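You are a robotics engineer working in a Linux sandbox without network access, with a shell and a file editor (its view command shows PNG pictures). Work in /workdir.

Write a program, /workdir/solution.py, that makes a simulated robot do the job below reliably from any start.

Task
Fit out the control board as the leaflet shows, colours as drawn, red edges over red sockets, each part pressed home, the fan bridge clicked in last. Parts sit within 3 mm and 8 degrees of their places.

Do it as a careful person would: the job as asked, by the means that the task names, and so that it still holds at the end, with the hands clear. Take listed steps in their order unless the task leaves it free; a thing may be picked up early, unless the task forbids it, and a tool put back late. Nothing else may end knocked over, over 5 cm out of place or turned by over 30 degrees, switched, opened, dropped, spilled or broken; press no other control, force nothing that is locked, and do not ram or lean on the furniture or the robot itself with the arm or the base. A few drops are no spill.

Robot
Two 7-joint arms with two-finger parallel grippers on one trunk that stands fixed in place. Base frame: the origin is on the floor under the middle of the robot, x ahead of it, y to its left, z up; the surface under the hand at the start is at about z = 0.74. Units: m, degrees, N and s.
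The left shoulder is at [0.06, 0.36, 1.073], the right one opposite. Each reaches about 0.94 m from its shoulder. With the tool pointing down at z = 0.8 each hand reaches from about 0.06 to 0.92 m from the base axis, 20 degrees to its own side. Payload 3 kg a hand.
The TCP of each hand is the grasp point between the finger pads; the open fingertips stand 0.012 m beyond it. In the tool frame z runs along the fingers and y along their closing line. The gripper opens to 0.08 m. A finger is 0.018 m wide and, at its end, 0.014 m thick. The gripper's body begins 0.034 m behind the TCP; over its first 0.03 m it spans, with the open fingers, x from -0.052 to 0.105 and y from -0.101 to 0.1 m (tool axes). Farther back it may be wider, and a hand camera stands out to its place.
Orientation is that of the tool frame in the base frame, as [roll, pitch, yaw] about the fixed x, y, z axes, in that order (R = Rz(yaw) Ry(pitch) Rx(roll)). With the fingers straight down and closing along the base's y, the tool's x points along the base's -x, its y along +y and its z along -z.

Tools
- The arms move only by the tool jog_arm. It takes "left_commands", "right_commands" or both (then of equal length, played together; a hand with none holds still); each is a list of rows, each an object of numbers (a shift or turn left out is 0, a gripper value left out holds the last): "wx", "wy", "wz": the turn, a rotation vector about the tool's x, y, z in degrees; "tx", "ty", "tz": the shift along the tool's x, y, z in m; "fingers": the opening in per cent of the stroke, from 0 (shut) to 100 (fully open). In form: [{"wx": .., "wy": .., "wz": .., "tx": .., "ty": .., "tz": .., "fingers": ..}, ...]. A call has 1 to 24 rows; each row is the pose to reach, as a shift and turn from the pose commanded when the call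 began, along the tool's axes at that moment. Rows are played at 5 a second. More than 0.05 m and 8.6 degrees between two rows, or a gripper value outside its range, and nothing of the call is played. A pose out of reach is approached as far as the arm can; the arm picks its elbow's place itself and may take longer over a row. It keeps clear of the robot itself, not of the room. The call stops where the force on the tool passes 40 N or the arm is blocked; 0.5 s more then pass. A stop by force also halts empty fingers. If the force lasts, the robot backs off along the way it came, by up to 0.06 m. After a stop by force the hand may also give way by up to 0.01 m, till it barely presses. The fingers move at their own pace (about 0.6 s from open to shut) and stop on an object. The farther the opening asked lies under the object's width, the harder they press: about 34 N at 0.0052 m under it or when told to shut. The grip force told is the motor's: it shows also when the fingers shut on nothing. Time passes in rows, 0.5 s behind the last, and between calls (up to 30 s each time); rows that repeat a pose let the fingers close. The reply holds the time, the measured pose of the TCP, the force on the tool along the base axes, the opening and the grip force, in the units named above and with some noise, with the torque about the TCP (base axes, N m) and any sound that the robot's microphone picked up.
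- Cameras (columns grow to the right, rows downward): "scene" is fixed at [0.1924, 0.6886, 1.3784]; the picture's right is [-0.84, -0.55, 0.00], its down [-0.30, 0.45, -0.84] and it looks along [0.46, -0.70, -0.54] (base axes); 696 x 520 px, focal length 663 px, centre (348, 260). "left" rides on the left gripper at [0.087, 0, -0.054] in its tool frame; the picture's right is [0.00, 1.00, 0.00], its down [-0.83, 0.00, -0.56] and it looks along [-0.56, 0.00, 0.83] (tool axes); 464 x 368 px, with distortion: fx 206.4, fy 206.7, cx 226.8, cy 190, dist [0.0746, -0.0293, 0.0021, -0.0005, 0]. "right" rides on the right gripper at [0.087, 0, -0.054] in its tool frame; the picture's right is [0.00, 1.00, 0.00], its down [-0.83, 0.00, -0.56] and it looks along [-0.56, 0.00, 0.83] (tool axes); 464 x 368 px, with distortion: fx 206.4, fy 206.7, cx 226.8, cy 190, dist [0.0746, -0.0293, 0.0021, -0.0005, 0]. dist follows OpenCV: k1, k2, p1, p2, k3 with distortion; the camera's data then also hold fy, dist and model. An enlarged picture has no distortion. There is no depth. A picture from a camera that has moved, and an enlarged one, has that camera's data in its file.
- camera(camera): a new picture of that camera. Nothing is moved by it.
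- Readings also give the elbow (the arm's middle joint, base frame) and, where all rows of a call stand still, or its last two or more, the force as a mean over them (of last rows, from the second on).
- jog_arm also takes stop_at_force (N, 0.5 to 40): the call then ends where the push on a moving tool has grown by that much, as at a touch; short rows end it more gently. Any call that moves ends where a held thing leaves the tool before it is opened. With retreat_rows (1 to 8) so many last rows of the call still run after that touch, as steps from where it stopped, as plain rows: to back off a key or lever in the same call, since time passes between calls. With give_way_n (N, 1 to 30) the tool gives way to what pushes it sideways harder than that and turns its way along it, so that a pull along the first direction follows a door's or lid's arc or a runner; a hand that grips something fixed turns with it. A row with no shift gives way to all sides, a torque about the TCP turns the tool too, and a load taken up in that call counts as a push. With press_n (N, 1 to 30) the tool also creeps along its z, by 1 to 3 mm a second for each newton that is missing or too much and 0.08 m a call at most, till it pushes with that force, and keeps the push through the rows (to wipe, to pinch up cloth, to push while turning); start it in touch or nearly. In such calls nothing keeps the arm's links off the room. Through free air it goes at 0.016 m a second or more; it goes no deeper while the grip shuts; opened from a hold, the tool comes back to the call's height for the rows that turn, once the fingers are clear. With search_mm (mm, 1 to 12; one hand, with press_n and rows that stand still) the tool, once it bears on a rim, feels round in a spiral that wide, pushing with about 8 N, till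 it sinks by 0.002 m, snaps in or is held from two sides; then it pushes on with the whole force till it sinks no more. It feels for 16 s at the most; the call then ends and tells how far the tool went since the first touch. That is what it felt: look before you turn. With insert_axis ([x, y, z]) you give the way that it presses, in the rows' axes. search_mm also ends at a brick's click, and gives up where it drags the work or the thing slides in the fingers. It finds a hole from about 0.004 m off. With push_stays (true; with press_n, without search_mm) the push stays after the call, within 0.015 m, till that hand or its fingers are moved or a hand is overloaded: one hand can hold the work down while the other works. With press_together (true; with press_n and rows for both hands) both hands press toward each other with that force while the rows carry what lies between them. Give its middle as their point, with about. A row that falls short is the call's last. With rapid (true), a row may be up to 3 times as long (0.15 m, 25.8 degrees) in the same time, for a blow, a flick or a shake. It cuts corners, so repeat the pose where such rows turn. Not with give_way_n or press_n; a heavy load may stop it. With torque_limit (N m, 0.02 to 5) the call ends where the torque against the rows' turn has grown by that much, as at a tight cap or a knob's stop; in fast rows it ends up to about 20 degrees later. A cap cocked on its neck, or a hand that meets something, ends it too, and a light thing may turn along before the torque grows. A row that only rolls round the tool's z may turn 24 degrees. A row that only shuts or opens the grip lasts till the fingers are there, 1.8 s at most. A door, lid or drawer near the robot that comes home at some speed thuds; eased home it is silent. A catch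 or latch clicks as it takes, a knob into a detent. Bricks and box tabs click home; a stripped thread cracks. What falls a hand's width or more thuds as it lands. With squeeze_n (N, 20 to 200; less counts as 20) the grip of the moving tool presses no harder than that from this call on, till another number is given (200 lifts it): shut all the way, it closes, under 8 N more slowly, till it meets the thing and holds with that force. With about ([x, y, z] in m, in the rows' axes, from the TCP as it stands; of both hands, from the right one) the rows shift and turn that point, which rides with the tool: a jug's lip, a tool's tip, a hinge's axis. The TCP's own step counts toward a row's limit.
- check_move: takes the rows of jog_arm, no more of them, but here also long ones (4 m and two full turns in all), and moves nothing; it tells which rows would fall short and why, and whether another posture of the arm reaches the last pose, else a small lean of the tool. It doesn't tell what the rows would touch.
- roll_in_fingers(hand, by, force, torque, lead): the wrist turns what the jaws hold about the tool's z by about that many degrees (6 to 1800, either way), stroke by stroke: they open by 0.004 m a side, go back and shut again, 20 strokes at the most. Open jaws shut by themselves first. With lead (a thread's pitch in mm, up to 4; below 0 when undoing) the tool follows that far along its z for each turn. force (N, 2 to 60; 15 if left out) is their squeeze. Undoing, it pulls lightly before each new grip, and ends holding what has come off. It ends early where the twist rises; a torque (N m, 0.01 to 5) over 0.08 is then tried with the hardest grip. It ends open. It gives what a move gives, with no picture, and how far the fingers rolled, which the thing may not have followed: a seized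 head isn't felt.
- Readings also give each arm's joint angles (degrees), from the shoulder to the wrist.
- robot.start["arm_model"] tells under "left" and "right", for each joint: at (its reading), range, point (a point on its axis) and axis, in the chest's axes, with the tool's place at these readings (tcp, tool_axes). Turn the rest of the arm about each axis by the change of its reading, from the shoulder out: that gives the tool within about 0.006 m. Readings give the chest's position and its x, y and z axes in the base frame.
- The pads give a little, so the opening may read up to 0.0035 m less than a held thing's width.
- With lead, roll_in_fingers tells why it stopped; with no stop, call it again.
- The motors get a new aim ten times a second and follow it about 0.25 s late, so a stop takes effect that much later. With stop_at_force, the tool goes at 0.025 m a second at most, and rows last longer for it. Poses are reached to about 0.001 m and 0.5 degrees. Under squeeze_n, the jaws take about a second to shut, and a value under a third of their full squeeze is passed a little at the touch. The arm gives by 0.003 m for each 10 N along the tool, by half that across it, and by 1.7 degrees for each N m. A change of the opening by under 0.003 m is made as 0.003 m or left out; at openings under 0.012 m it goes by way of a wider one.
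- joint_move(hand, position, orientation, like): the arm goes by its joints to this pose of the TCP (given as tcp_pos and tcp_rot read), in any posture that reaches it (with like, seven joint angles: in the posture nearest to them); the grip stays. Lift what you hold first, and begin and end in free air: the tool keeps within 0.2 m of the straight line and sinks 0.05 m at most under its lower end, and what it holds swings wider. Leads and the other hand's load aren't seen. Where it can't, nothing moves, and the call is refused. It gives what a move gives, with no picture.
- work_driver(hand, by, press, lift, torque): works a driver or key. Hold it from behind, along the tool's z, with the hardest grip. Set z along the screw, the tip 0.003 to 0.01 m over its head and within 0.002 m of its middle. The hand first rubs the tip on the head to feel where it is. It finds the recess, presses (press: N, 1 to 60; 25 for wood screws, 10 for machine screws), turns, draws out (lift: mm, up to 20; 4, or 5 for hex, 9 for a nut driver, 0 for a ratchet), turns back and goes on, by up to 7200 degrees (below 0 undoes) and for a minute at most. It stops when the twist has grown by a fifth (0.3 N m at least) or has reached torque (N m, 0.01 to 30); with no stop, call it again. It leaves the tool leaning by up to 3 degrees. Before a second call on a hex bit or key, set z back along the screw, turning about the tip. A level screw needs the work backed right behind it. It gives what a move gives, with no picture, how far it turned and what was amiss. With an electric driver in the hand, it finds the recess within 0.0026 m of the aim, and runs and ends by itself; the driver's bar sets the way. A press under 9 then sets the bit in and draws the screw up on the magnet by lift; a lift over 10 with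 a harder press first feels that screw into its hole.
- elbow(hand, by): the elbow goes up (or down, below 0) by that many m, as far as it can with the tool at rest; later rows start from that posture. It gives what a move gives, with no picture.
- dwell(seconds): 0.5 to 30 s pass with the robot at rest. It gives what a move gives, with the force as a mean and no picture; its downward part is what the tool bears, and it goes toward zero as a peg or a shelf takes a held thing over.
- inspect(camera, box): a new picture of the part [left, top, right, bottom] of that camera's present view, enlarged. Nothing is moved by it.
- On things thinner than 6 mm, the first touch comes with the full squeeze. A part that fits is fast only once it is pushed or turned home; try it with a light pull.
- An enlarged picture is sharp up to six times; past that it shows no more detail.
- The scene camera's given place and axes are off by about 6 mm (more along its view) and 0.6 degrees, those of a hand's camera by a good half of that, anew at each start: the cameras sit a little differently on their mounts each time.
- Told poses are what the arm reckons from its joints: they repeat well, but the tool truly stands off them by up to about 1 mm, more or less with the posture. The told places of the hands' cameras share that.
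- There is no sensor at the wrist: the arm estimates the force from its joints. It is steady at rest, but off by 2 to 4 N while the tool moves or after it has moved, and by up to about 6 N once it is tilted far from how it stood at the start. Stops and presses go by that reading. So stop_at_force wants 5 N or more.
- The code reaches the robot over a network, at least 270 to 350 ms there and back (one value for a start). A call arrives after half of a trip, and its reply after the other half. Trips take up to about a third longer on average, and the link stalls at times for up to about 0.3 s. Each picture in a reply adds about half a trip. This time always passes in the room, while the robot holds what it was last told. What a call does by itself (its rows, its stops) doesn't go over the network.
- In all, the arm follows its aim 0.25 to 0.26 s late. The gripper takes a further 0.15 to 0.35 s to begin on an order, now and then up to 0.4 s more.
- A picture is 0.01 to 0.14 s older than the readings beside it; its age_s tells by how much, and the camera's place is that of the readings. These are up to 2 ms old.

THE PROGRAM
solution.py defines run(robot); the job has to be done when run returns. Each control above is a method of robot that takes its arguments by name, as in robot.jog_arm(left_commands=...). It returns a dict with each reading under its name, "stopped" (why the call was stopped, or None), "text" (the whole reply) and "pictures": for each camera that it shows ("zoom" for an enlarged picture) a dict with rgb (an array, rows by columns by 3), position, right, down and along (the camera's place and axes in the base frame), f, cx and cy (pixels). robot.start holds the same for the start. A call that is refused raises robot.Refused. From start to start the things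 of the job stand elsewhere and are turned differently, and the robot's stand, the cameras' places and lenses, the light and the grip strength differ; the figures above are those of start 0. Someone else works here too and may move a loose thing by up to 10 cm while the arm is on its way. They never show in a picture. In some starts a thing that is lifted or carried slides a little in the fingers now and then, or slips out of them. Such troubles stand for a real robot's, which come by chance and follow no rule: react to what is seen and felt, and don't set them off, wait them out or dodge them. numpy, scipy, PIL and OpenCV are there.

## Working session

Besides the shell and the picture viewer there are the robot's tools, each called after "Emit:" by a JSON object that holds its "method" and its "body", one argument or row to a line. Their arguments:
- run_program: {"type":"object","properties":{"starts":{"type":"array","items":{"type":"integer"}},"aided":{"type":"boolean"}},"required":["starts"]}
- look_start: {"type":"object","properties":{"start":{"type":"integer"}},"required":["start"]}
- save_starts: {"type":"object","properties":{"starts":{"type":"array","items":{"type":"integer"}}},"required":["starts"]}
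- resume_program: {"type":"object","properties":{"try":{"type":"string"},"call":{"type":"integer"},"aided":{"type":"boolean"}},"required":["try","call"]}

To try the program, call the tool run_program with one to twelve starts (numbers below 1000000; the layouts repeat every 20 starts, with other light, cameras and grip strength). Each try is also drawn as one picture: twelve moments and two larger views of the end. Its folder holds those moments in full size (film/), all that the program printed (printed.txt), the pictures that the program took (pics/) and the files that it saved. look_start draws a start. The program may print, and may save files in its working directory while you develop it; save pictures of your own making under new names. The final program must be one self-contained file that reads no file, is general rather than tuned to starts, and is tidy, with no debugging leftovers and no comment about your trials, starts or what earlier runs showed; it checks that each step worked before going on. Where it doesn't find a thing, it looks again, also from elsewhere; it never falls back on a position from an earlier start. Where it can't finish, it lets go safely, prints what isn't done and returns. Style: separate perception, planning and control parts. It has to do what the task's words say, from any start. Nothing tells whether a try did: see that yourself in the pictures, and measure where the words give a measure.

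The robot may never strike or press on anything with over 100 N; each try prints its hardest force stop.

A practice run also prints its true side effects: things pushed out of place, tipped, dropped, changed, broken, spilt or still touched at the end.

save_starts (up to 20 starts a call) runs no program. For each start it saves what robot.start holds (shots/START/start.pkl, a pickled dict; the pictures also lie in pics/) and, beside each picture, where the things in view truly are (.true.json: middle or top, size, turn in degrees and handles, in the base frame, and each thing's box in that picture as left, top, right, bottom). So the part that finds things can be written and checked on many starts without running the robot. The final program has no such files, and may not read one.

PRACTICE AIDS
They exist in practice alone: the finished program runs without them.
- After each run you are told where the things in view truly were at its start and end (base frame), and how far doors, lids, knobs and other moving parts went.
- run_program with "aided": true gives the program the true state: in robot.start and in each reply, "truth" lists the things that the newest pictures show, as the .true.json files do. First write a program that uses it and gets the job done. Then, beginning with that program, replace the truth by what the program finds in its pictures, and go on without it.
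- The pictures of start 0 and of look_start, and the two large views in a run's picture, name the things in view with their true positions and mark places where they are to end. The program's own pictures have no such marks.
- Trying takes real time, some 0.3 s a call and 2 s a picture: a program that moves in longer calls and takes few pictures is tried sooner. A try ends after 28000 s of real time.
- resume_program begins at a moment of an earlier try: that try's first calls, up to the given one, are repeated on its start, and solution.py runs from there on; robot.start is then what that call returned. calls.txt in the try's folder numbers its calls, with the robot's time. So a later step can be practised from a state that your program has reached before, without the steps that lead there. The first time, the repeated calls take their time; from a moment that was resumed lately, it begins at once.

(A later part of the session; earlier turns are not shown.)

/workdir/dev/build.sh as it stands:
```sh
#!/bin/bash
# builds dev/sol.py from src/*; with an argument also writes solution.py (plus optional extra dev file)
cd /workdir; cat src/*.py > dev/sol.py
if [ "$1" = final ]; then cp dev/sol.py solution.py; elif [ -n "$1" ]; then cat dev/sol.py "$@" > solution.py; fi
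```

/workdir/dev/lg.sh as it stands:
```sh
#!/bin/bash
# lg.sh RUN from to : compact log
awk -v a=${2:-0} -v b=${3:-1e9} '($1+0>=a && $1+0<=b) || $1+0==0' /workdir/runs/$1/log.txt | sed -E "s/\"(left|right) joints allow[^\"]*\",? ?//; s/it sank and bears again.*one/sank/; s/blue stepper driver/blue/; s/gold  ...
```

```bash
cd /workdir; dev/lg.sh 038_start131 0 1e9 170
```

```text
1162.0 PICK fan bridge right w41.9 lean1 own0 m0.99 at [ 0.   0.  30.5] close [0. 1. 0.]
1186.8   conf OK o001 s0.89 c0.95 [ 0.4 -0.1 -0. ] [-0.2  0.1 -0. ] T err [1.6 1.2 0.3] tilt 0/0
1192.6   closed right 0.0409 38.9 [1.0, -0.9, -0.1]
1195.9   hand OK o002 s0.81 c0.96 [0.4 0.3 0. ] [-0.3 -0.3  0. ] T err [1.7 0.3 0.1] tilt 0/0
1195.9 PUT right [-166. -120.   36.]
1231.6   identify o003_id fan bridge [-169. -120.   23.] T err [1.  0.7 0.1] tilt 0/0
1231.6 PUSH red fuse right [24. 42.  0.] lean32 m-3.00
1253.3   conf OK o004 s0.89 c0.97 [ 0.3 -0.4 -0.3] [0.3 0.4 0.3] T err [2.  0.6 0.2] tilt 90/91
1272.7   identify o005_id red fuse [155.  64.   3.] T err [ 1.6 -0.   0.7] tilt 90/90
1272.7 PICK red fuse right w19.2 lean1 own90 m-1.28 at [  0.  -12.5   4.3] close [1. 0. 0.]
1282.3   conf OK o006 s0.92 c0.86 [ 0.   0.4 -0.7] [ 0.2 -0.  -0.6] T err [1.2 0.5 0.4] tilt 90/90
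1287.8   closed right 0.0175 39.1 [1.7, -0.6, 0.4]
1291.0   hand OK o007 s0.93 c0.80 [ 0.3  0.3 -0.3] [-0.3 -0.1 -0.1] T err [ 2.   0.8 -0.2] tilt 90/90
1291.0 PUT right [341.  70.  15.]
1323.8   identify o008_id red fuse [339.  72.   3.] T err [2.2 0.1 0.9] tilt 90/91
1323.8 PICK red fuse right w19.2 lean1 own90 m-1.76 at [  0.  -12.5   4.3] close [-1.  0.  0.]
1338.9   conf OK o009 s0.90 c0.99 [0.2 0.2 0.5] [ 0.  -0.   0.3] T err [1.7 0.3 0.6] tilt 90/91
1344.2   closed right 0.0175 39.4 [0.4, -0.5, -0.2]
1347.5   hand OK o010 s0.80 c0.95 [0.1 0.3 0.5] [ 0.5  0.  -0. ] T err [ 1.   0.2 -0.2] tilt 90/91
1347.5 PUT right [341. -24.  15.]
1387.3   identify o011_id red fuse [341. -22.   3.] T err [0.9 0.3 0.8] tilt 90/91
1387.3 PICK red fuse right w19.2 lean1 own90 m-1.76 at [  0.  -11.   -1.7] close [1. 0. 0.]
1402.2   conf OK o012 s0.92 c0.98 [-0.2  0.5 -0.2] [ 1.2 -0.  -0.2] T err [0.7 0.5 0.3] tilt 90/90
1407.3   closed right 0.0172 39.1 [1.6, -0.9, 0.8]
1410.5   hand OK o013 s0.94 c0.95 [-0.2  0.2 -0.3] [ 0.  -0.1 -0.1] T err [ 1.2  0.5 -0.6] tilt 90/90
1410.5 PASS right top w19.2 tip9.6 close[1. 0. 0.] m-0.35 z0.82
1424.8   hand OK o014 s0.79 c0.72 [-0.  -0.1  0.2] [ 0.1 -0.  -0. ] T err [ 1.7 -0.2 -0.4] tilt 45/45
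1435.9   conf OK o015 s0.85 c0.95 [-1.3  1.2  2.7] [-0.9  0.3  0.2] T err [0.5 2.2 0.6] tilt 45/46
1442.6   closed left 0.0172 39.1 [-1.0, 0.5, 0.7]
1451.1   hand OK o016 s0.89 c0.91 [-0.1 -0.7 -0.8] [ 0.2 -0.2 -0.1] T err [0.7 0.3 0. ] tilt 45/46
1451.1 SEAT left 8
1462.9   hand OK o017 s0.85 c0.93 [0.  0.7 0.4] [ 0.4 -0.3  0.6] T err [0.9 1.5 0. ] tilt 0/0
1462.9   board o018_board [-0.7 -0.8  0.2] [-0.   0.   0.2] s0.66
1471.2   press CLICK 25 ['search_mm'] [ 0.4 -0.9 -1.6] [-0.6 -0.   0.1] 0.0175
1473.7   press NOCLICK 25 [] [-0.  -4.3 -4.5] [-1.1  0.3  0.2] 0.0175
1476.2   press NOCLICK 3 [] [ 0.  -3.3 -3.6] [-0.9  0.1  0.2] 0.0172
1480.3   conf OK o019 s0.92 c0.94 [-0.5  0.4  0.9] [ 0.  -0.  -0.5] T err [0.6 1.2 1.1] tilt 1/0
1480.3 PICK firmware stick right w8.0 lean0 own0 m1.24 at [-0.   0.  17.1] close [ 0. -1.  0.]
1489.8   conf OK o020 s0.92 c0.95 [-0.2  0.1  0.2] [ 0.1 -0.   0.2] T err [2.4 0.6 0.6] tilt 0/0
1495.0   closed right 0.0076 39.1 [0.5, 0.6, -1.1]
1497.5   along o021 False
1499.5   hand OK o022 s0.84 c0.73 [0.1 0.2 0.1] [-0.   0.3 -0. ] T err [ 1.8  0.7 -0. ] tilt 0/0
1499.5 SEAT right 10
1507.6   hand OK o023 s0.80 c0.72 [0.8 0.  0.6] [-0.  -1.2 -0.1] T err [2.3 0.4 1.2] tilt 0/1
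1507.6   board o024_board [-0.2 -0.2 -0.5] [-0.   0.   0.4] s0.64
1516.5   press CLICK 25 ['search_mm'] [0.9 0.3 0.6] [-0.  -0.3  0.3] 0.0076
1519.1   press NOCLICK 25 [] [0.9 0.6 0.3] [ 0.1 -0.4  0.3] 0.0076
1521.6   press NOCLICK 3 [] [0.8 0.4 0.5] [-0.  -0.3  0.3] 0.0076
1525.3   conf OK o025 s0.93 c0.88 [-0.1 -0.4  0.6] [-0.2  0.5  0.1] T err [1.7 1.1 0.7] tilt 0/1
1525.3 PICK fan bridge left w41.9 lean0 own0 m1.22 at [-0.   0.  37.9] close [ 0. -1.  0.]
1537.0   conf OK o026 s0.93 c0.96 [ 0.3 -0.4  0.2] [-0.4 -0.4  0.1] T err [1.2 0.5 0.3] tilt 0/1
1542.8   closed left 0.0409 39.1 [0.0, -0.9, 1.2]
1546.1   hand OK o027 s0.85 c0.97 [-0.2  0.5  0.1] [0.3 0.4 0. ] T err [0.7 0.7 0.8] tilt 0/0
1546.1 SEAT left 11
1556.0   hand OK o028 s0.88 c0.98 [0.4 0.2 0.2] [-0.1 -0.4 -0. ] T err [0.6 1.4 0.2] tilt 0/0
1556.0   board o029_board [-0.2 -0.6 -0.5] [0.  0.  0.1] s0.66
1565.3   press CLICK 25 ['search_mm'] [ 0.4  1.  -1.4] [-0.1  0.3  0.1] 0.0409
1567.8   press NOCLICK 25 [] [ 0.   0.9 -2.2] [-0.1  0.4  0.1] 0.0409
1570.3   press NOCLICK 3 [] [ 0.   0.8 -2.2] [-0.2  0.4  0.1] 0.0409
1573.8   conf OK o030 s0.83 c0.96 [ 1.2 -0.2  0.4] [ 0. -1.  0.] T err [1.3 2.2 1.7] tilt 0/1
1579.7 END real 599
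```

View /workdir/runs/038_start131/film.png

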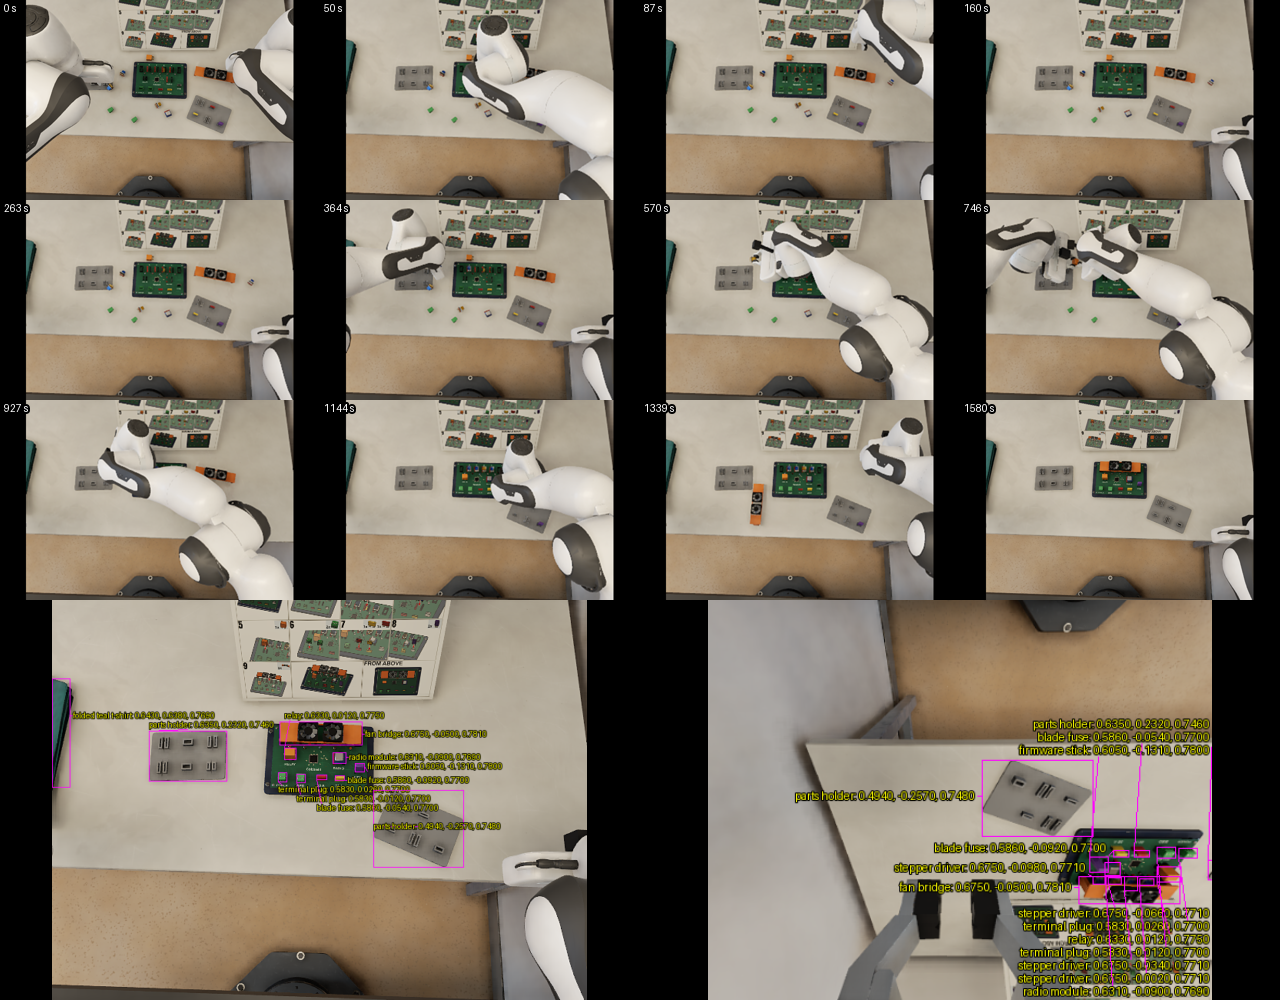

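```bash
cd /workdir; dev/build.sh dev/dbg.py
```

```text
(no output)
```

Emit:
{"method": "run_program", "body": {
  "starts": [300,312,313,314,315,316,317,318,319,320,303,305],
  "aided": true
}}

```text
start 300: the program ran to its end; ended at 1161 s after 469 calls; force stops 0; side effects: cb relay is still touched; picture: runs/039_start300/film.png
truly, at the start (base frame, m): stepper driver middle [0.81, 0.308, 0.749], turned 140.0 degrees; terminal plug middle [0.711, 0.244, 0.751], turned 55.0 degrees; relay middle [0.71, 0.125, 0.762], turned -131.0 degrees; stepper driver middle [0.508, 0.162, 0.749], turned -142.0 degrees; terminal plug middle [0.538, -0.042, 0.747], turned -77.0 degrees; stepper driver middle [0.587, 0.025, 0.749], turned -85.0 degrees; blade fuse middle [0.57, -0.216, 0.756], turned -86.0 degrees; stepper driver middle [0.738, -0.17, 0.752], turned -94.0 degrees; firmware stick middle [0.578, -0.319, 0.766], turned -86.0 degrees; radio module middle [0.674, -0.393, 0.75], turned -67.0 degrees; blade fuse middle [0.63, -0.263, 0.756], turned -86.0 degrees; fan bridge middle [0.808, -0.375, 0.763], turned -89.0 degrees; parts holder middle [0.665, 0.168, 0.746], turned -88.0 degrees; parts holder middle [0.602, -0.265, 0.748], turned -86.0 degrees; leaflet middle [0.889, -0.022, 0.873], turned -95.0 degrees
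truly, at the end (base frame, m): stepper driver middle [0.725, -0.066, 0.771], turned -90.0 degrees; terminal plug middle [0.71, 0.245, 0.751], turned 56.0 degrees; relay middle [0.362, -0.4, 1.024], turned 0.0 degrees; stepper driver middle [0.725, -0.002, 0.771], turned -91.0 degrees; terminal plug middle [0.538, -0.042, 0.747], turned -77.0 degrees; stepper driver middle [0.725, -0.034, 0.771], turned -91.0 degrees; blade fuse middle [0.57, -0.216, 0.756], turned -86.0 degrees; stepper driver middle [0.725, -0.098, 0.771], turned -90.0 degrees; firmware stick middle [0.578, -0.319, 0.766], turned -86.0 degrees; radio module middle [0.681, -0.09, 0.769], turned -90.0 degrees; blade fuse middle [0.63, -0.263, 0.756], turned -86.0 degrees; fan bridge middle [0.808, -0.375, 0.763], turned -89.0 degrees; parts holder middle [0.665, 0.169, 0.746], turned -88.0 degrees; leaflet middle [0.889, -0.022, 0.873], turned -95.0 degrees; parts holder middle [0.602, -0.265, 0.748], turned -86.0 degrees; folded teal t-shirt middle [0.693, 0.638, 0.769], turned -89.0 degrees
Trouble: the blue stepper driver has shifted in the fingers.
Trouble: the blue stepper driver does not show where it was.
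Trouble: the relay is stuck in its holder.
Trouble: no free way for the left hand.
Trouble: no free way for the left hand.
Trouble: no free way for the left hand.
Trouble: no free way for the left hand.
Trouble: no free way for the left hand.
Trouble: no free way for the left hand.
Trouble: no free way for the left hand.
Trouble: no free way for the left hand.
Trouble: no free way for the left hand.
Trouble: no free way for the left hand.
Trouble: no free way for the left hand.
Trouble: no free way for the left hand.
Trouble: no free way for the left hand.
Trouble: no free way for the left hand.
Stopped: the relay could not be fitted
Trouble: no free way for the left hand.
Trouble: no free way for the left hand.
Not fitted: relay, terminal plug, terminal plug, yellow fuse, red fuse, firmware stick, fan bridge

start 312: the program ran to its end; ended at 1140 s after 535 calls; force stops 0; side effects: none; picture: runs/039_start312/film.png
truly, at the start (base frame, m): stepper driver middle [0.487, 0.132, 0.749], turned 75.0 degrees; terminal plug middle [0.431, -0.058, 0.747], turned 30.0 degrees; relay middle [0.701, 0.31, 0.751], turned 71.0 degrees; stepper driver middle [0.703, 0.102, 0.749], turned -159.0 degrees; terminal plug middle [0.492, 0.037, 0.747], turned -8.0 degrees; stepper driver middle [0.482, -0.174, 0.749], turned 67.0 degrees; blade fuse middle [0.525, -0.24, 0.756], turned -90.0 degrees; stepper driver middle [0.517, -0.457, 0.749], turned -118.0 degrees; firmware stick middle [0.524, -0.344, 0.766], turned -90.0 degrees; radio module middle [0.481, -0.096, 0.75], turned 17.0 degrees; blade fuse middle [0.58, -0.293, 0.756], turned -90.0 degrees; fan bridge middle [0.673, -0.311, 0.763], turned -80.0 degrees; parts holder middle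 [0.651, 0.223, 0.746], turned -93.0 degrees; parts holder middle [0.552, -0.292, 0.748], turned -90.0 degrees; leaflet middle [0.907, -0.034, 0.873], turned -72.0 degrees
truly, at the end (base frame, m): stepper driver middle [0.675, -0.066, 0.771], turned -90.0 degrees; terminal plug middle [0.583, -0.012, 0.77], turned -90.0 degrees; relay middle [0.633, 0.012, 0.775], turned 90.0 degrees; stepper driver middle [0.675, -0.034, 0.771], turned -90.0 degrees; terminal plug middle [0.583, 0.026, 0.77], turned -90.0 degrees; stepper driver middle [0.675, -0.002, 0.771], turned -90.0 degrees; blade fuse middle [0.586, -0.091, 0.77], turned -90.0 degrees; stepper driver middle [0.675, -0.098, 0.771], turned -90.0 degrees; firmware stick middle [0.605, -0.131, 0.78], turned -90.0 degrees; radio module middle [0.631, -0.09, 0.769], turned -90.0 degrees; blade fuse middle [0.586, -0.053, 0.77], turned -90.0 degrees; fan bridge middle [0.675, -0.05, 0.781], turned -90.0 degrees; parts holder middle [0.553, -0.292, 0.748], turned -90.0 degrees; folded teal t-shirt middle [0.643, 0.638, 0.769], turned -89.0 degrees; parts holder middle [0.651, 0.223, 0.746], turned -93.0 degrees
Trouble: the radio module slipped out of the fingers.
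All parts are fitted.

start 313: the program ran to its end; ended at 1259 s after 626 calls; force stops 0; side effects: none; picture: runs/039_start313/film.png
truly, at the start (base frame, m): stepper driver middle [0.702, 0.071, 0.749], turned -157.0 degrees; terminal plug middle [0.489, 0.085, 0.747], turned -108.0 degrees; relay middle [0.471, -0.093, 0.748], turned 56.0 degrees; stepper driver middle [0.516, -0.04, 0.749], turned 32.0 degrees; terminal plug middle [0.779, 0.141, 0.747], turned -133.0 degrees; stepper driver middle [0.735, 0.148, 0.749], turned 0.0 degrees; blade fuse middle [0.472, -0.3, 0.756], turned -80.0 degrees; stepper driver middle [0.434, -0.035, 0.749], turned 30.0 degrees; firmware stick middle [0.491, -0.403, 0.766], turned -80.0 degrees; radio module middle [0.584, -0.49, 0.75], turned 45.0 degrees; blade fuse middle [0.537, -0.341, 0.756], turned -80.0 degrees; fan bridge middle [0.778, -0.446, 0.763], turned 169.0 degrees; parts holder middle [0.615, 0.135, 0.746], turned -90.0 degrees; parts holder middle [0.509, -0.346, 0.748], turned -80.0 degrees; leaflet middle [0.9, -0.12, 0.873], turned -106.0 degrees
truly, at the end (base frame, m): stepper driver middle [0.675, -0.116, 0.771], turned -90.0 degrees; terminal plug middle [0.583, -0.024, 0.77], turned -89.0 degrees; relay middle [0.633, -0.038, 0.775], turned -90.0 degrees; stepper driver middle [0.675, -0.084, 0.771], turned -89.0 degrees; terminal plug middle [0.583, -0.062, 0.77], turned -90.0 degrees; stepper driver middle [0.675, -0.052, 0.771], turned -90.0 degrees; blade fuse middle [0.586, -0.142, 0.77], turned -89.0 degrees; stepper driver middle [0.675, -0.148, 0.771], turned -90.0 degrees; firmware stick middle [0.605, -0.181, 0.78], turned -91.0 degrees; radio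 module middle [0.631, -0.14, 0.769], turned -90.0 degrees; blade fuse middle [0.586, -0.104, 0.77], turned -90.0 degrees; fan bridge middle [0.675, -0.1, 0.781], turned -90.0 degrees; parts holder middle [0.509, -0.346, 0.748], turned -79.0 degrees; folded teal t-shirt middle [0.651, 0.591, 0.749], turned -91.0 degrees
Trouble: the gold stepper driver slipped out of the fingers.
Trouble: the relay slipped out of the fingers.
Trouble: the terminal plug has shifted in the fingers.
All parts are fitted.

start 314: the program ran to its end; ended at 1326 s after 622 calls; force stops 0; side effects: none; picture: runs/039_start314/film.png
truly, at the start (base frame, m): stepper driver middle [0.497, 0.118, 0.749], turned -17.0 degrees; terminal plug middle [0.79, 0.194, 0.747], turned 81.0 degrees; relay middle [0.734, 0.277, 0.76], turned -93.0 degrees; stepper driver middle [0.742, 0.105, 0.749], turned 30.0 degrees; terminal plug middle [0.638, 0.176, 0.751], turned 166.0 degrees; stepper driver middle [0.511, 0.194, 0.749], turned -61.0 degrees; blade fuse middle [0.55, -0.25, 0.756], turned -81.0 degrees; stepper driver middle [0.538, -0.103, 0.749], turned -53.0 degrees; firmware stick middle [0.566, -0.352, 0.766], turned -81.0 degrees; radio module middle [0.543, -0.173, 0.75], turned 37.0 degrees; blade fuse middle [0.613, -0.292, 0.756], turned -81.0 degrees; fan bridge middle [0.772, -0.327, 0.763], turned -95.0 degrees; parts holder middle [0.585, -0.297, 0.748], turned -81.0 degrees; parts holder middle [0.691, 0.223, 0.746], turned -97.0 degrees; leaflet middle [0.958, -0.004, 0.873], turned -80.0 degrees
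truly, at the end (base frame, m): stepper driver middle [0.725, -0.066, 0.771], turned -90.0 degrees; terminal plug middle [0.633, 0.026, 0.77], turned -90.0 degrees; relay middle [0.683, 0.012, 0.775], turned -90.0 degrees; stepper driver middle [0.725, -0.098, 0.771], turned -90.0 degrees; terminal plug middle [0.633, -0.012, 0.77], turned -90.0 degrees; stepper driver middle [0.725, -0.002, 0.771], turned -90.0 degrees; blade fuse middle [0.636, -0.091, 0.77], turned -89.0 degrees; stepper driver middle [0.725, -0.034, 0.771], turned -90.0 degrees; firmware stick middle [0.655, -0.13, 0.781], turned -90.0 degrees; radio module middle [0.681, -0.09, 0.769], turned -90.0 degrees; blade fuse middle [0.636, -0.053, 0.77], turned -89.0 degrees; fan bridge middle [0.725, -0.05, 0.781], turned -90.0 degrees; parts holder middle [0.585, -0.297, 0.748], turned -81.0 degrees
Trouble: the gold stepper driver slipped out of the fingers.
Trouble: the gold stepper driver did not click home.
Trouble: the gold stepper driver did not click home.
Trouble: the gold stepper driver did not click home.
Trouble: the terminal plug has shifted in the fingers.
Trouble: the terminal plug slipped out of the fingers.
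Trouble: the terminal plug does not show where it was.
All parts are fitted.

start 315: the program ran to its end; ended at 1296 s after 612 calls; force stops 0; side effects: none; picture: runs/039_start315/film.png
truly, at the start (base frame, m): stepper driver middle [0.522, -0.014, 0.749], turned 119.0 degrees; terminal plug middle [0.466, -0.087, 0.747], turned -89.0 degrees; relay middle [0.765, 0.049, 0.748], turned -124.0 degrees; stepper driver middle [0.497, 0.037, 0.749], turned 125.0 degrees; terminal plug middle [0.766, -0.025, 0.747], turned -158.0 degrees; stepper driver middle [0.507, 0.159, 0.749], turned -157.0 degrees; blade fuse middle [0.509, -0.27, 0.756], turned -95.0 degrees; stepper driver middle [0.706, -0.271, 0.749], turned 30.0 degrees; firmware stick middle [0.499, -0.374, 0.766], turned -95.0 degrees; radio module middle [0.686, -0.329, 0.75], turned 90.0 degrees; blade fuse middle [0.559, -0.327, 0.756], turned -95.0 degrees; fan bridge middle [0.886, -0.339, 0.763], turned -14.0 degrees; parts holder middle [0.531, -0.325, 0.748], turned -95.0 degrees; parts holder middle [0.615, 0.185, 0.746], turned -90.0 degrees
truly, at the end (base frame, m): stepper driver middle [0.675, -0.066, 0.771], turned -90.0 degrees; terminal plug middle [0.583, 0.026, 0.77], turned -90.0 degrees; relay middle [0.633, 0.012, 0.775], turned 90.0 degrees; stepper driver middle [0.675, -0.034, 0.771], turned -90.0 degrees; terminal plug middle [0.583, -0.012, 0.77], turned -90.0 degrees; stepper driver middle [0.675, -0.098, 0.771], turned -90.0 degrees; blade fuse middle [0.586, -0.092, 0.77], turned -89.0 degrees; stepper driver middle [0.675, -0.002, 0.772], turned -90.0 degrees; firmware stick middle [0.605, -0.131, 0.781], turned -90.0 degrees;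 radio module middle [0.631, -0.09, 0.769], turned -90.0 degrees; blade fuse middle [0.586, -0.053, 0.77], turned -91.0 degrees; fan bridge middle [0.675, -0.05, 0.781], turned -90.0 degrees; parts holder middle [0.531, -0.325, 0.748], turned -95.0 degrees; parts holder middle [0.615, 0.185, 0.746], turned -90.0 degrees
Trouble: the blue stepper driver does not show where it was.
Trouble: the blue stepper driver has shifted in the fingers.
All parts are fitted.

start 316: the program ran to its end; ended at 1016 s after 511 calls; force stops 0; side effects: none; picture: runs/039_start316/film.png
truly, at the start (base frame, m): stepper driver middle [0.539, 0.186, 0.749], turned -160.0 degrees; terminal plug middle [0.541, -0.169, 0.747], turned -83.0 degrees; relay middle [0.58, 0.101, 0.748], turned -160.0 degrees; stepper driver middle [0.51, -0.102, 0.749], turned 12.0 degrees; terminal plug middle [0.794, 0.237, 0.747], turned -82.0 degrees; stepper driver middle [0.531, 0.121, 0.749], turned 106.0 degrees; blade fuse middle [0.567, -0.276, 0.756], turned -86.0 degrees; stepper driver middle [0.532, 0.013, 0.749], turned 84.0 degrees; firmware stick middle [0.573, -0.38, 0.766], turned -86.0 degrees; radio module middle [0.479, -0.225, 0.75], turned 44.0 degrees; blade fuse middle [0.626, -0.325, 0.756], turned -86.0 degrees; fan bridge middle [0.881, -0.382, 0.763], turned 163.0 degrees; parts holder middle [0.598, -0.327, 0.748], turned -86.0 degrees; parts holder middle [0.665, 0.185, 0.746], turned -90.0 degrees; leaflet middle [0.892, -0.04, 0.873], turned -95.0 degrees
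truly, at the end (base frame, m): stepper driver middle [0.725, -0.066, 0.771], turned -90.0 degrees; terminal plug middle [0.633, 0.026, 0.77], turned -90.0 degrees; relay middle [0.683, 0.013, 0.775], turned -90.0 degrees; stepper driver middle [0.725, -0.002, 0.771], turned -90.0 degrees; terminal plug middle [0.633, -0.012, 0.77], turned -89.0 degrees; stepper driver middle [0.725, -0.098, 0.771], turned -90.0 degrees; blade fuse middle [0.636, -0.092, 0.77], turned -89.0 degrees; stepper driver middle [0.725, -0.034, 0.771], turned -90.0 degrees; firmware stick middle [0.655, -0.131, 0.78], turned -91.0 degrees; radio module middle [0.681, -0.09, 0.769], turned -91.0 degrees; blade fuse middle [0.636, -0.053, 0.77], turned -89.0 degrees; fan bridge middle [0.725, -0.05, 0.781], turned -90.0 degrees; parts holder middle [0.598, -0.326, 0.748], turned -86.0 degrees
Trouble: the relay has shifted in the fingers.
All parts are fitted.

start 317: the program ran to its end; ended at 1847 s after 901 calls; force stops 0; side effects: none; picture: runs/039_start317/film.png
truly, at the start (base frame, m): stepper driver middle [0.705, 0.118, 0.749], turned -112.0 degrees; terminal plug middle [0.744, -0.136, 0.747], turned 9.0 degrees; relay middle [0.573, 0.215, 0.752], turned 73.0 degrees; stepper driver middle [0.506, 0.255, 0.749], turned 170.0 degrees; terminal plug middle [0.806, 0.241, 0.747], turned -17.0 degrees; stepper driver middle [0.536, 0.038, 0.749], turned -105.0 degrees; blade fuse middle [0.544, -0.244, 0.756], turned -92.0 degrees; stepper driver middle [0.432, -0.072, 0.749], turned -146.0 degrees; firmware stick middle [0.54, -0.348, 0.766], turned -92.0 degrees; radio module middle [0.439, -0.233, 0.75], turned 123.0 degrees; blade fuse middle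 [0.598, -0.298, 0.756], turned -92.0 degrees; fan bridge middle [0.714, -0.276, 0.763], turned 102.0 degrees; parts holder middle [0.615, 0.185, 0.746], turned -90.0 degrees; parts holder middle [0.57, -0.297, 0.748], turned -92.0 degrees
truly, at the end (base frame, m): stepper driver middle [0.675, -0.066, 0.771], turned -90.0 degrees; terminal plug middle [0.583, -0.012, 0.77], turned -90.0 degrees; relay middle [0.633, 0.012, 0.775], turned 90.0 degrees; stepper driver middle [0.675, -0.002, 0.771], turned -90.0 degrees; terminal plug middle [0.583, 0.026, 0.77], turned -90.0 degrees; stepper driver middle [0.675, -0.098, 0.771], turned -90.0 degrees; blade fuse middle [0.586, -0.092, 0.77], turned -90.0 degrees; stepper driver middle [0.675, -0.034, 0.771], turned -90.0 degrees; firmware stick middle [0.605, -0.131, 0.78], turned -90.0 degrees; radio module middle [0.631, -0.09, 0.769], turned -90.0 degrees; blade fuse middle [0.586, -0.053, 0.77], turned -90.0 degrees; fan bridge middle [0.675, -0.05, 0.782], turned 90.0 degrees; parts holder middle [0.57, -0.298, 0.748], turned -92.0 degrees; parts holder middle [0.615, 0.186, 0.746], turned -90.0 degrees; folded teal t-shirt middle [0.643, 0.638, 0.769], turned -89.0 degrees
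Trouble: the terminal plug has shifted in the fingers.
Trouble: the terminal plug did not click home.
The blue stepper driver has come out again.
The blue stepper driver has come out again.
The blue stepper driver has come out again.
The gold stepper driver has come out again.
The fan bridge has come out again.
Trouble: no blue stepper driver is within reach.
Trouble: no blue stepper driver is within reach.
Trouble: no blue stepper driver is within reach.
Trouble: no blue stepper driver is within reach.
Trouble: no blue stepper driver is within reach.
Trouble: no blue stepper driver is within reach.
Trouble: no blue stepper driver is within reach.
Trouble: no blue stepper driver is within reach.
Trouble: no blue stepper driver is within reach.
Trouble: no blue stepper driver is within reach.
Trouble: no blue stepper driver is within reach.
Trouble: no blue stepper driver is within reach.
Trouble: no blue stepper driver is within reach.
Trouble: no blue stepper driver is within reach.
Stopped: the blue stepper driver could not be fitted
Not fitted: blue stepper driver, blue stepper driver, blue stepper driver, gold stepper driver, fan bridge

start 318: the program ran to its end; ended at 1070 s after 510 calls; force stops 0; side effects: none; picture: runs/039_start318/film.png
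truly, at the start (base frame, m): stepper driver middle [0.634, 0.076, 0.751], turned 40.0 degrees; terminal plug middle [0.539, -0.084, 0.747], turned -18.0 degrees; relay middle [0.714, 0.173, 0.76], turned -85.0 degrees; stepper driver middle [0.518, 0.064, 0.749], turned 41.0 degrees; terminal plug middle [0.485, 0.149, 0.747], turned 44.0 degrees; stepper driver middle [0.499, -0.008, 0.749], turned 125.0 degrees; blade fuse middle [0.548, -0.23, 0.756], turned -90.0 degrees; stepper driver middle [0.699, -0.248, 0.749], turned 112.0 degrees; firmware stick middle [0.549, -0.334, 0.766], turned -90.0 degrees; radio module middle [0.745, 0.098, 0.75], turned 93.0 degrees; blade fuse middle [0.604, -0.282, 0.756], turned -90.0 degrees; fan bridge middle [0.841, -0.299, 0.763], turned 178.0 degrees; parts holder middle [0.576, -0.282, 0.748], turned -90.0 degrees; parts holder middle [0.689, 0.212, 0.746], turned -88.0 degrees
truly, at the end (base frame, m): stepper driver middle [0.725, -0.066, 0.772], turned -90.0 degrees; terminal plug middle [0.633, -0.012, 0.77], turned -90.0 degrees; relay middle [0.683, 0.012, 0.775], turned -90.0 degrees; stepper driver middle [0.725, -0.034, 0.771], turned -91.0 degrees; terminal plug middle [0.633, 0.026, 0.77], turned -89.0 degrees; stepper driver middle [0.725, -0.098, 0.771], turned -90.0 degrees; blade fuse middle [0.636, -0.092, 0.77], turned -90.0 degrees; stepper driver middle [0.725, -0.002, 0.771], turned -90.0 degrees; firmware stick middle [0.655, -0.131, 0.78], turned -90.0 degrees; radio module middle [0.681, -0.09, 0.769], turned -90.0 degrees; blade fuse middle [0.636, -0.053, 0.77], turned -90.0 degrees; fan bridge middle [0.725, -0.05, 0.781], turned -90.0 degrees; parts holder middle [0.576, -0.282, 0.748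], turned -90.0 degrees
Trouble: the gold stepper driver did not click home.
All parts are fitted.

start 319: the program ran to its end; ended at 1340 s after 633 calls; force stops 0; side effects: none; picture: runs/039_start319/film.png
truly, at the start (base frame, m): stepper driver middle [0.785, 0.121, 0.749], turned 19.0 degrees; terminal plug middle [0.53, -0.024, 0.747], turned -145.0 degrees; relay middle [0.718, 0.155, 0.75], turned -139.0 degrees; stepper driver middle [0.551, 0.104, 0.749], turned 160.0 degrees; terminal plug middle [0.743, 0.069, 0.747], turned 48.0 degrees; stepper driver middle [0.479, -0.103, 0.749], turned 166.0 degrees; blade fuse middle [0.587, -0.283, 0.756], turned -90.0 degrees; stepper driver middle [0.532, -0.164, 0.749], turned -78.0 degrees; firmware stick middle [0.587, -0.387, 0.766], turned -90.0 degrees; radio module middle [0.538, -0.453, 0.75], turned -2.0 degrees; blade fuse middle [0.643, -0.335, 0.756], turned -90.0 degrees; fan bridge middle [0.831, -0.421, 0.763], turned -165.0 degrees; parts holder middle [0.615, -0.335, 0.748], turned -90.0 degrees; parts holder middle [0.649, 0.136, 0.746], turned -86.0 degrees
truly, at the end (base frame, m): stepper driver middle [0.725, -0.116, 0.771], turned -90.0 degrees; terminal plug middle [0.633, -0.024, 0.77], turned -90.0 degrees; relay middle [0.683, -0.038, 0.775], turned -90.0 degrees; stepper driver middle [0.725, -0.148, 0.771], turned -90.0 degrees; terminal plug middle [0.633, -0.062, 0.77], turned -90.0 degrees; stepper driver middle [0.725, -0.052, 0.771], turned -90.0 degrees; blade fuse middle [0.636, -0.141, 0.77], turned -90.0 degrees; stepper driver middle [0.725, -0.084, 0.771], turned -90.0 degrees; firmware stick middle [0.655, -0.181, 0.78], turned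 -91.0 degrees; radio module middle [0.681, -0.14, 0.769], turned -90.0 degrees; blade fuse middle [0.636, -0.104, 0.77], turned -89.0 degrees; fan bridge middle [0.725, -0.1, 0.781], turned -90.0 degrees; parts holder middle [0.615, -0.335, 0.748], turned -90.0 degrees
Trouble: the blue stepper driver slipped out of the fingers.
Trouble: the blue stepper driver does not show where it was.
Trouble: the terminal plug slipped out of the fingers.
All parts are fitted.

start 320: the program ran to its end; ended at 1353 s after 617 calls; force stops 0; side effects: none; picture: runs/039_start320/film.png
truly, at the start (base frame, m): stepper driver middle [0.81, 0.308, 0.749], turned 140.0 degrees; terminal plug middle [0.711, 0.244, 0.751], turned 55.0 degrees; relay middle [0.71, 0.125, 0.762], turned -131.0 degrees; stepper driver middle [0.508, 0.162, 0.749], turned -142.0 degrees; terminal plug middle [0.538, -0.042, 0.747], turned -77.0 degrees; stepper driver middle [0.587, 0.025, 0.749], turned -85.0 degrees; blade fuse middle [0.57, -0.216, 0.756], turned -86.0 degrees; stepper driver middle [0.738, -0.17, 0.752], turned -94.0 degrees; firmware stick middle [0.578, -0.319, 0.766], turned -86.0 degrees; radio module middle [0.674, -0.393, 0.75], turned -67.0 degrees; blade fuse middle [0.63, -0.263, 0.756], turned -86.0 degrees; fan bridge middle [0.808, -0.375, 0.763], turned -89.0 degrees; parts holder middle [0.665, 0.168, 0.746], turned -88.0 degrees; parts holder middle [0.602, -0.265, 0.748], turned -86.0 degrees; folded teal t-shirt middle [0.693, 0.638, 0.769], turned -89.0 degrees
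truly, at the end (base frame, m): stepper driver middle [0.725, -0.066, 0.771], turned -90.0 degrees; terminal plug middle [0.633, -0.012, 0.77], turned -89.0 degrees; relay middle [0.683, 0.012, 0.775], turned 90.0 degrees; stepper driver middle [0.725, -0.002, 0.771], turned -90.0 degrees; terminal plug middle [0.633, 0.026, 0.77], turned -90.0 degrees; stepper driver middle [0.725, -0.034, 0.771], turned -90.0 degrees; blade fuse middle [0.636, -0.092, 0.77], turned -89.0 degrees; stepper driver middle [0.725, -0.098, 0.771], turned -89.0 degrees; firmware stick middle [0.655, -0.131, 0.781], turned -90.0 degrees; radio module middle [0.681, -0.09, 0.769], turned -90.0 degrees; blade fuse middle [0.636, -0.053, 0.77], turned -90.0 degrees; fan bridge middle [0.725, -0.05, 0.781], turned -90.0 degrees; parts holder middle [0.602, -0.265, 0.748], turned -86.0 degrees
Trouble: the gold stepper driver has shifted in the fingers.
Trouble: the relay is stuck in its holder.
All parts are fitted.

start 303: the program ran to its end; ended at 1178 s after 571 calls; force stops 0; side effects: none; picture: runs/039_start303/film.png
truly, at the start (base frame, m): stepper driver middle [0.72, -0.076, 0.752], turned 0.0 degrees; terminal plug middle [0.482, -0.118, 0.747], turned 91.0 degrees; relay middle [0.468, -0.074, 0.748], turned 85.0 degrees; stepper driver middle [0.745, 0.242, 0.749], turned -51.0 degrees; terminal plug middle [0.746, 0.06, 0.747], turned 68.0 degrees; stepper driver middle [0.468, -0.025, 0.749], turned 62.0 degrees; blade fuse middle [0.583, -0.283, 0.756], turned -96.0 degrees; stepper driver middle [0.49, -0.377, 0.749], turned -49.0 degrees; firmware stick middle [0.573, -0.386, 0.766], turned -96.0 degrees; radio module middle [0.583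, -0.46, 0.75], turned 64.0 degrees; blade fuse middle [0.634, -0.34, 0.756], turned -96.0 degrees; fan bridge middle [0.727, -0.413, 0.763], turned 82.0 degrees; parts holder middle [0.606, -0.337, 0.748], turned -96.0 degrees; parts holder middle [0.615, 0.185, 0.746], turned -90.0 degrees; leaflet middle [0.886, 0.039, 0.873], turned -89.0 degrees
truly, at the end (base frame, m): stepper driver middle [0.675, -0.066, 0.771], turned -90.0 degrees; terminal plug middle [0.583, 0.026, 0.77], turned -90.0 degrees; relay middle [0.633, 0.012, 0.775], turned 90.0 degrees; stepper driver middle [0.675, -0.034, 0.771], turned -90.0 degrees; terminal plug middle [0.583, -0.012, 0.77], turned -89.0 degrees; stepper driver middle [0.675, -0.098, 0.771], turned -90.0 degrees; blade fuse middle [0.586, -0.092, 0.77], turned -89.0 degrees; stepper driver middle [0.675, -0.002, 0.771], turned -90.0 degrees; firmware stick middle [0.605, -0.131, 0.78], turned -90.0 degrees; radio module middle [0.631, -0.09, 0.769], turned -90.0 degrees; blade fuse middle [0.586, -0.053, 0.77], turned -90.0 degrees; fan bridge middle [0.675, -0.05, 0.781], turned 90.0 degrees; parts holder middle [0.606, -0.337, 0.748], turned -96.0 degrees; parts holder middle [0.615, 0.185, 0.746], turned -90.0 degrees; folded teal t-shirt middle [0.643, 0.638, 0.769], turned -89.0 degrees
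Trouble: the gold stepper driver did not click home.
Trouble: the gold stepper driver did not click home.
Trouble: the terminal plug slipped out of the fingers.
All parts are fitted.

start 305: the program ran to its end; ended at 1107 s after 528 calls; force stops 0; side effects: none; picture: runs/039_start305/film.png
truly, at the start (base frame, m): stepper driver middle [0.442, 0.191, 0.749], turned 51.0 degrees; terminal plug middle [0.751, 0.216, 0.747], turned 9.0 degrees; relay middle [0.67, 0.294, 0.748], turned -7.0 degrees; stepper driver middle [0.509, 0.071, 0.751], turned 90.0 degrees; terminal plug middle [0.445, 0.135, 0.747], turned 81.0 degrees; stepper driver middle [0.449, 0.313, 0.749], turned 159.0 degrees; blade fuse middle [0.46, -0.192, 0.756], turned -115.0 degrees; stepper driver middle [0.387, 0.035, 0.749], turned 143.0 degrees; firmware stick middle [0.416, -0.286, 0.766], turned -115.0 degrees; radio module middle [0.681, -0.025, 0.75], turned -78.0 degrees; blade fuse middle [0.489, -0.262, 0.756], turned -115.0 degrees; fan bridge middle [0.683, -0.35, 0.763], turned 140.0 degrees; parts holder middle [0.463, -0.251, 0.748], turned -115.0 degrees; leaflet middle [0.83, -0.041, 0.873], turned -96.0 degrees; parts holder middle [0.565, 0.185, 0.746], turned -90.0 degrees
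truly, at the end (base frame, m): stepper driver middle [0.625, -0.066, 0.771], turned -90.0 degrees; terminal plug middle [0.533, 0.026, 0.77], turned -90.0 degrees; relay middle [0.583, 0.012, 0.775], turned 90.0 degrees; stepper driver middle [0.625, -0.002, 0.771], turned -90.0 degrees; terminal plug middle [0.533, -0.012, 0.77], turned -90.0 degrees; stepper driver middle [0.625, -0.098, 0.771], turned -90.0 degrees; blade fuse middle [0.536, -0.092, 0.77], turned -90.0 degrees; stepper driver middle [0.625, -0.034, 0.771], turned -90.0 degrees; firmware stick middle [0.555, -0.131, 0.78], turned -90.0 degrees; radio module middle [0.581, -0.09, 0.769], turned -90.0 degrees; blade fuse middle [0.536, -0.053, 0.77], turned -90.0 degrees; fan bridge middle [0.625, -0.05, 0.781], turned -90.0 degrees; parts holder middle [0.463, -0.251, 0.748], turned -115.0 degrees; parts holder middle [0.565, 0.185, 0.746], turned -90.0 degrees; folded teal t-shirt middle [0.593, 0.638, 0.769], turned -89.0 degrees
Trouble: the blue stepper driver has shifted in the fingers.
Trouble: the blue stepper driver did not click home.
All parts are fitted.
```

```bash
cd /workdir; dev/lg.sh 039_start300 700 1200 230 | head -70
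```

```text
 703.8   identify o043_id blue [-145. -124.    9.] T err [-1.2 -0.3 -0.1] tilt 106/106
 703.8 PICK blue left w23.0 lean29 own135 m-0.12 at [ 9.5  0.  -0.7] close [0. 1. 0.]
 712.8   conf FAIL o044 s0.00 c0.03 [0. 0. 0.] [-0.  0.  0.] T err [-19.2 -95.3  -0.1] tilt 106/106
 715.1 PRINT Trouble: the blue does not show where it was.
 715.1 SURVEY 1
 753.6   identify o045_id blue [-240. -107.    9.] T err [-2.  -0.4 -0.1] tilt 106/106
 753.6 surveyed; missing [] holders 2 leaflet [-38. 110.   0.]
 753.6 PICK blue left w23.0 lean1 own105 m0.14 at [8.2 0.  3.1] close [ 0. -1.  0.]
 762.3   conf OK o046 s0.97 c0.88 [-0.1 -0.3  0.2] [0.2 0.2 0.1] T err [-1.9 -0.1 -0.2] tilt 106/106
 767.3   closed left 0.0221 45.0 [0.5, -0.9, -0.9]
 770.5   hand OK o047 s0.93 c0.81 [ 0.1  0.5 -0.4] [-0.3  0.2  0. ] T err [-1.4 -0.2  0.3] tilt 106/105
 770.5 PASS left top w12.2 tip6.5 close[-1.  0.  0.] m1.00 z0.86
 776.6   hand OK o048 s0.96 c0.83 [-0.1 -0.   0.1] [ 0.1 -0.   0. ] T err [-1.8 -0.3  0. ] tilt 59/58
 786.4   conf OK o049 s0.75 c0.87 [ 0.3 -1.8  0.4] [-0.4  0.6 -0.7] T err [-0.6  0.1  0.9] tilt 59/57
 796.1   closed right 0.011 45.1 [1.8, 0.5, 2.3]
 804.7   hand OK o050 s0.71 c0.75 [-0.2  0.5 -0.1] [-0.9 -0.3  0.9] T err [-1.6  0.9  0.5] tilt 59/57
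 804.7 SEAT right 3
 821.0   hand OK o051 s0.72 c0.83 [-0.1 -0.3  0.2] [-0.3  0.7 -0.5] T err [-1.   1.2 -0.3] tilt 1/1
 821.0   board o052_board [-0.8  0.7  0.7] [-0. -0. -0.] s0.77
 836.5   press CLICK 25 ['search_mm'] [-0.7  1.  -0.1] [-0.5  1.6  0.5] 0.011
 839.0   press NOCLICK 25 [] [-0.8  1.4 -0.4] [-0.3  1.9  0.5] 0.011
 841.4   press NOCLICK 3 [] [-0.8  1.4 -0.3] [-0.3  1.9  0.5] 0.011
 845.4   conf OK o053 s0.79 c0.84 [ 0.5 -0.3  0.2] [-0.3  1.2 -0.3] T err [-1.3  0.5  1. ] tilt 0/1
 845.4 PICK gold left w23.0 lean1 own105 m-0.05 at [ 6.2  0.  -4.7] close [0. 1. 0.]
 857.6   conf OK o054 s0.90 c0.94 [-0.2 -0.2 -0.1] [ 0.2 -0.4  0. ] T err [-1.1  0.3 -0.2] tilt 106/107
 862.9   closed left 0.0221 44.5 [1.8, 0.3, -1.3]
 866.2   hand OK o055 s0.80 c0.84 [-0.9  0.5  1.1] [-0.9  0.3 -0.6] T err [-1.6  0.3 -0.2] tilt 106/106
 866.2 PASS left top w12.8 tip9.5 close[0. 1. 0.] m0.83 z0.81
 876.7   hand OK o056 s0.83 c0.89 [ 0.3 -0.   0.2] [-0.3 -0.3  0.2] T err [-2.1  0.2  0.4] tilt 32/33
 887.6   conf OK o057 s0.74 c0.85 [-0.  -1.1 -0. ] [-0.4  2.7 -0.6] T err [-0.9 -0.5  0.5] tilt 32/30
 898.0   closed right 0.012 45.2 [2.9, 0.4, 0.3]
 906.4   hand OK o058 s0.82 c0.83 [ 0.4 -0.  -0.8] [-0.1 -0.5  0.2] T err [-0.7  0.4  0.2] tilt 32/30
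 906.4 SEAT right 2
 918.5   hand OK o059 s0.83 c0.90 [-1.  -0.   0.7] [-0.4 -1.2 -0.8] T err [-1.2  1.5  0.8] tilt 2/1
 918.5   board o060_board [-1.   0.7 -0. ] [0.  0.1 0. ] s0.72
 929.8   press CLICK 25 ['search_mm'] [-1.3  0.6  0.4] [ 0.2 -0.1 -0. ] 0.012
 932.2   press NOCLICK 25 [] [-1.6  0.9 -0. ] [ 0.3  0.  -0. ] 0.012
 934.8   press NOCLICK 3 [] [-1.6  0.9  0.1] [ 0.3  0.  -0. ] 0.012
 938.4   conf OK o061 s0.56 c0.64 [-1.6  0.1  3. ] [-0.1  0.5  0.3] T err [-0.8  2.7  3. ] tilt 0/1
 938.4 PICK radio module right w16.1 lean0 own0 m1.04 at [ 0.   0.  19.7] close [-1.  0.  0.]
 947.2   conf OK o062 s0.87 c0.80 [-0.2  0.3 -0.3] [-0.2 -0.2  0. ] T err [-1.3  0.8 -0.5] tilt 0/0
 952.9   closed right 0.0149 45.3 [0.7, 0.5, -0.1]
 956.1   hand OK o063 s0.86 c0.90 [ 0.5 -0.2  0.6] [-0.2  0.1  0.1] T err [-1.3  0.4 -0.1] tilt 0/1
 956.1 SEAT right 4
 963.7   hand OK o064 s0.85 c0.93 [ 0.  -0.2  0.2] [ 0.1 -0.2  0.1] T err [-0.8  0.6  0.3] tilt 1/0
 963.7   board o065_board [-0.1  0.5  0. ] [ 0.  -0.1 -0.1] s0.82
 976.0   press CLICK 25 ['search_mm'] [-0.2  0.8  0.6] [ 0.1 -0.6  0.2] 0.0149
 978.4   press NOCLICK 25 [] [-0.3  1.2  0.3] [ 0.3 -0.6  0.2] 0.0149
 981.0   press NOCLICK 3 [] [-0.2  1.2  0.4] [ 0.3 -0.6  0.2] 0.0149
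 984.9   conf OK o066 s0.86 c0.86 [-0.1 -0.3  1.4] [-0.2 -1.  -0. ] T err [-1.5  0.8  1.5] tilt 0/1
 984.9 PICK relay left w21.9 lean0 own0 m1.24 at [ 0.   0.  18.4] close [-1.  0.  0.]
 995.9   conf OK o067 s0.90 c0.98 [ 0.3  0.1 -0.3] [ 0.   0.  -0.1] T err [-1.9  0.1  0.5] tilt 0/0
1001.0   closed left 0.0214 45.3 [1.3, 0.0, -1.0]
1003.5   along o068 True
1025.2   identify o069_id relay [-174.   23.   23.] T err [-1.9  0.7  1. ] tilt 0/0
1025.2 PRINT Trouble: the relay is stuck in its holder.
1025.2 PICK relay right w15.9 lean45 own45 m2.07 at [-1.8  0.  10.9] close [ 0. -1.  0.]
1057.0   conf OK o070 s0.94 c0.99 [ 0.1 -0.1 -0.1] [ 1.1  0.9 -0.4] T err [-1.6  0.7  0.9] tilt 0/2
1062.3   closed right 0.0156 44.8 [-0.6, 0.7, -0.5]
1062.3 STEADY left 69 mm lean 29 st 1.2
1078.7    play left {'stop_at_force': 9} ["stopped in row 4 (left hand): the force on the tool changed by as much as was asked; the commanded pose now lies on the row's line, as far along as th"] [0.4, -0.4, -0.3]
1078.7    jog short left [ 1.9 -0.2 -5.6] [-0.1 -0.  -0.1]
1080.3    jog short left [ 3.3 -0.2 -6.1] [ 0.  0. -0.]
1086.0   rock True 3.9 [1.5, -1.2, -7.1] [-4.8, -0.2, 14.4] [708.7 124.9 756.6]
1091.8   rock True 1.6 [1.8, 1.3, -8.6] [-3.9, 0.0, 15.1] [708.4 125.1 758. ]
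1097.6   rock True 1.0 [3.0, 1.1, -8.2] [-3.1, -1.0, 15.0] [708.7 125.4 759.3]
1103.2   rock True 1.1 [1.7, 0.9, -8.2] [-2.4, 1.8, 13.7] [708.6 125.3 760.1]
1109.0   rock True 1.1 [1.4, 1.6, -9.0] [-1.3, 0.7, 15.4] [708.4 125.4 761.2]
1114.7   rock True 0.8 [-0.3, 1.6, 0.4] [1.4, -1.1, 10.6] [708.4 124.6 763.9]
1120.4   rock True 4.0 [-0.2, 0.7, -1.4] [1.4, -0.7, 10.7] [708.1 124.9 768.6]
```

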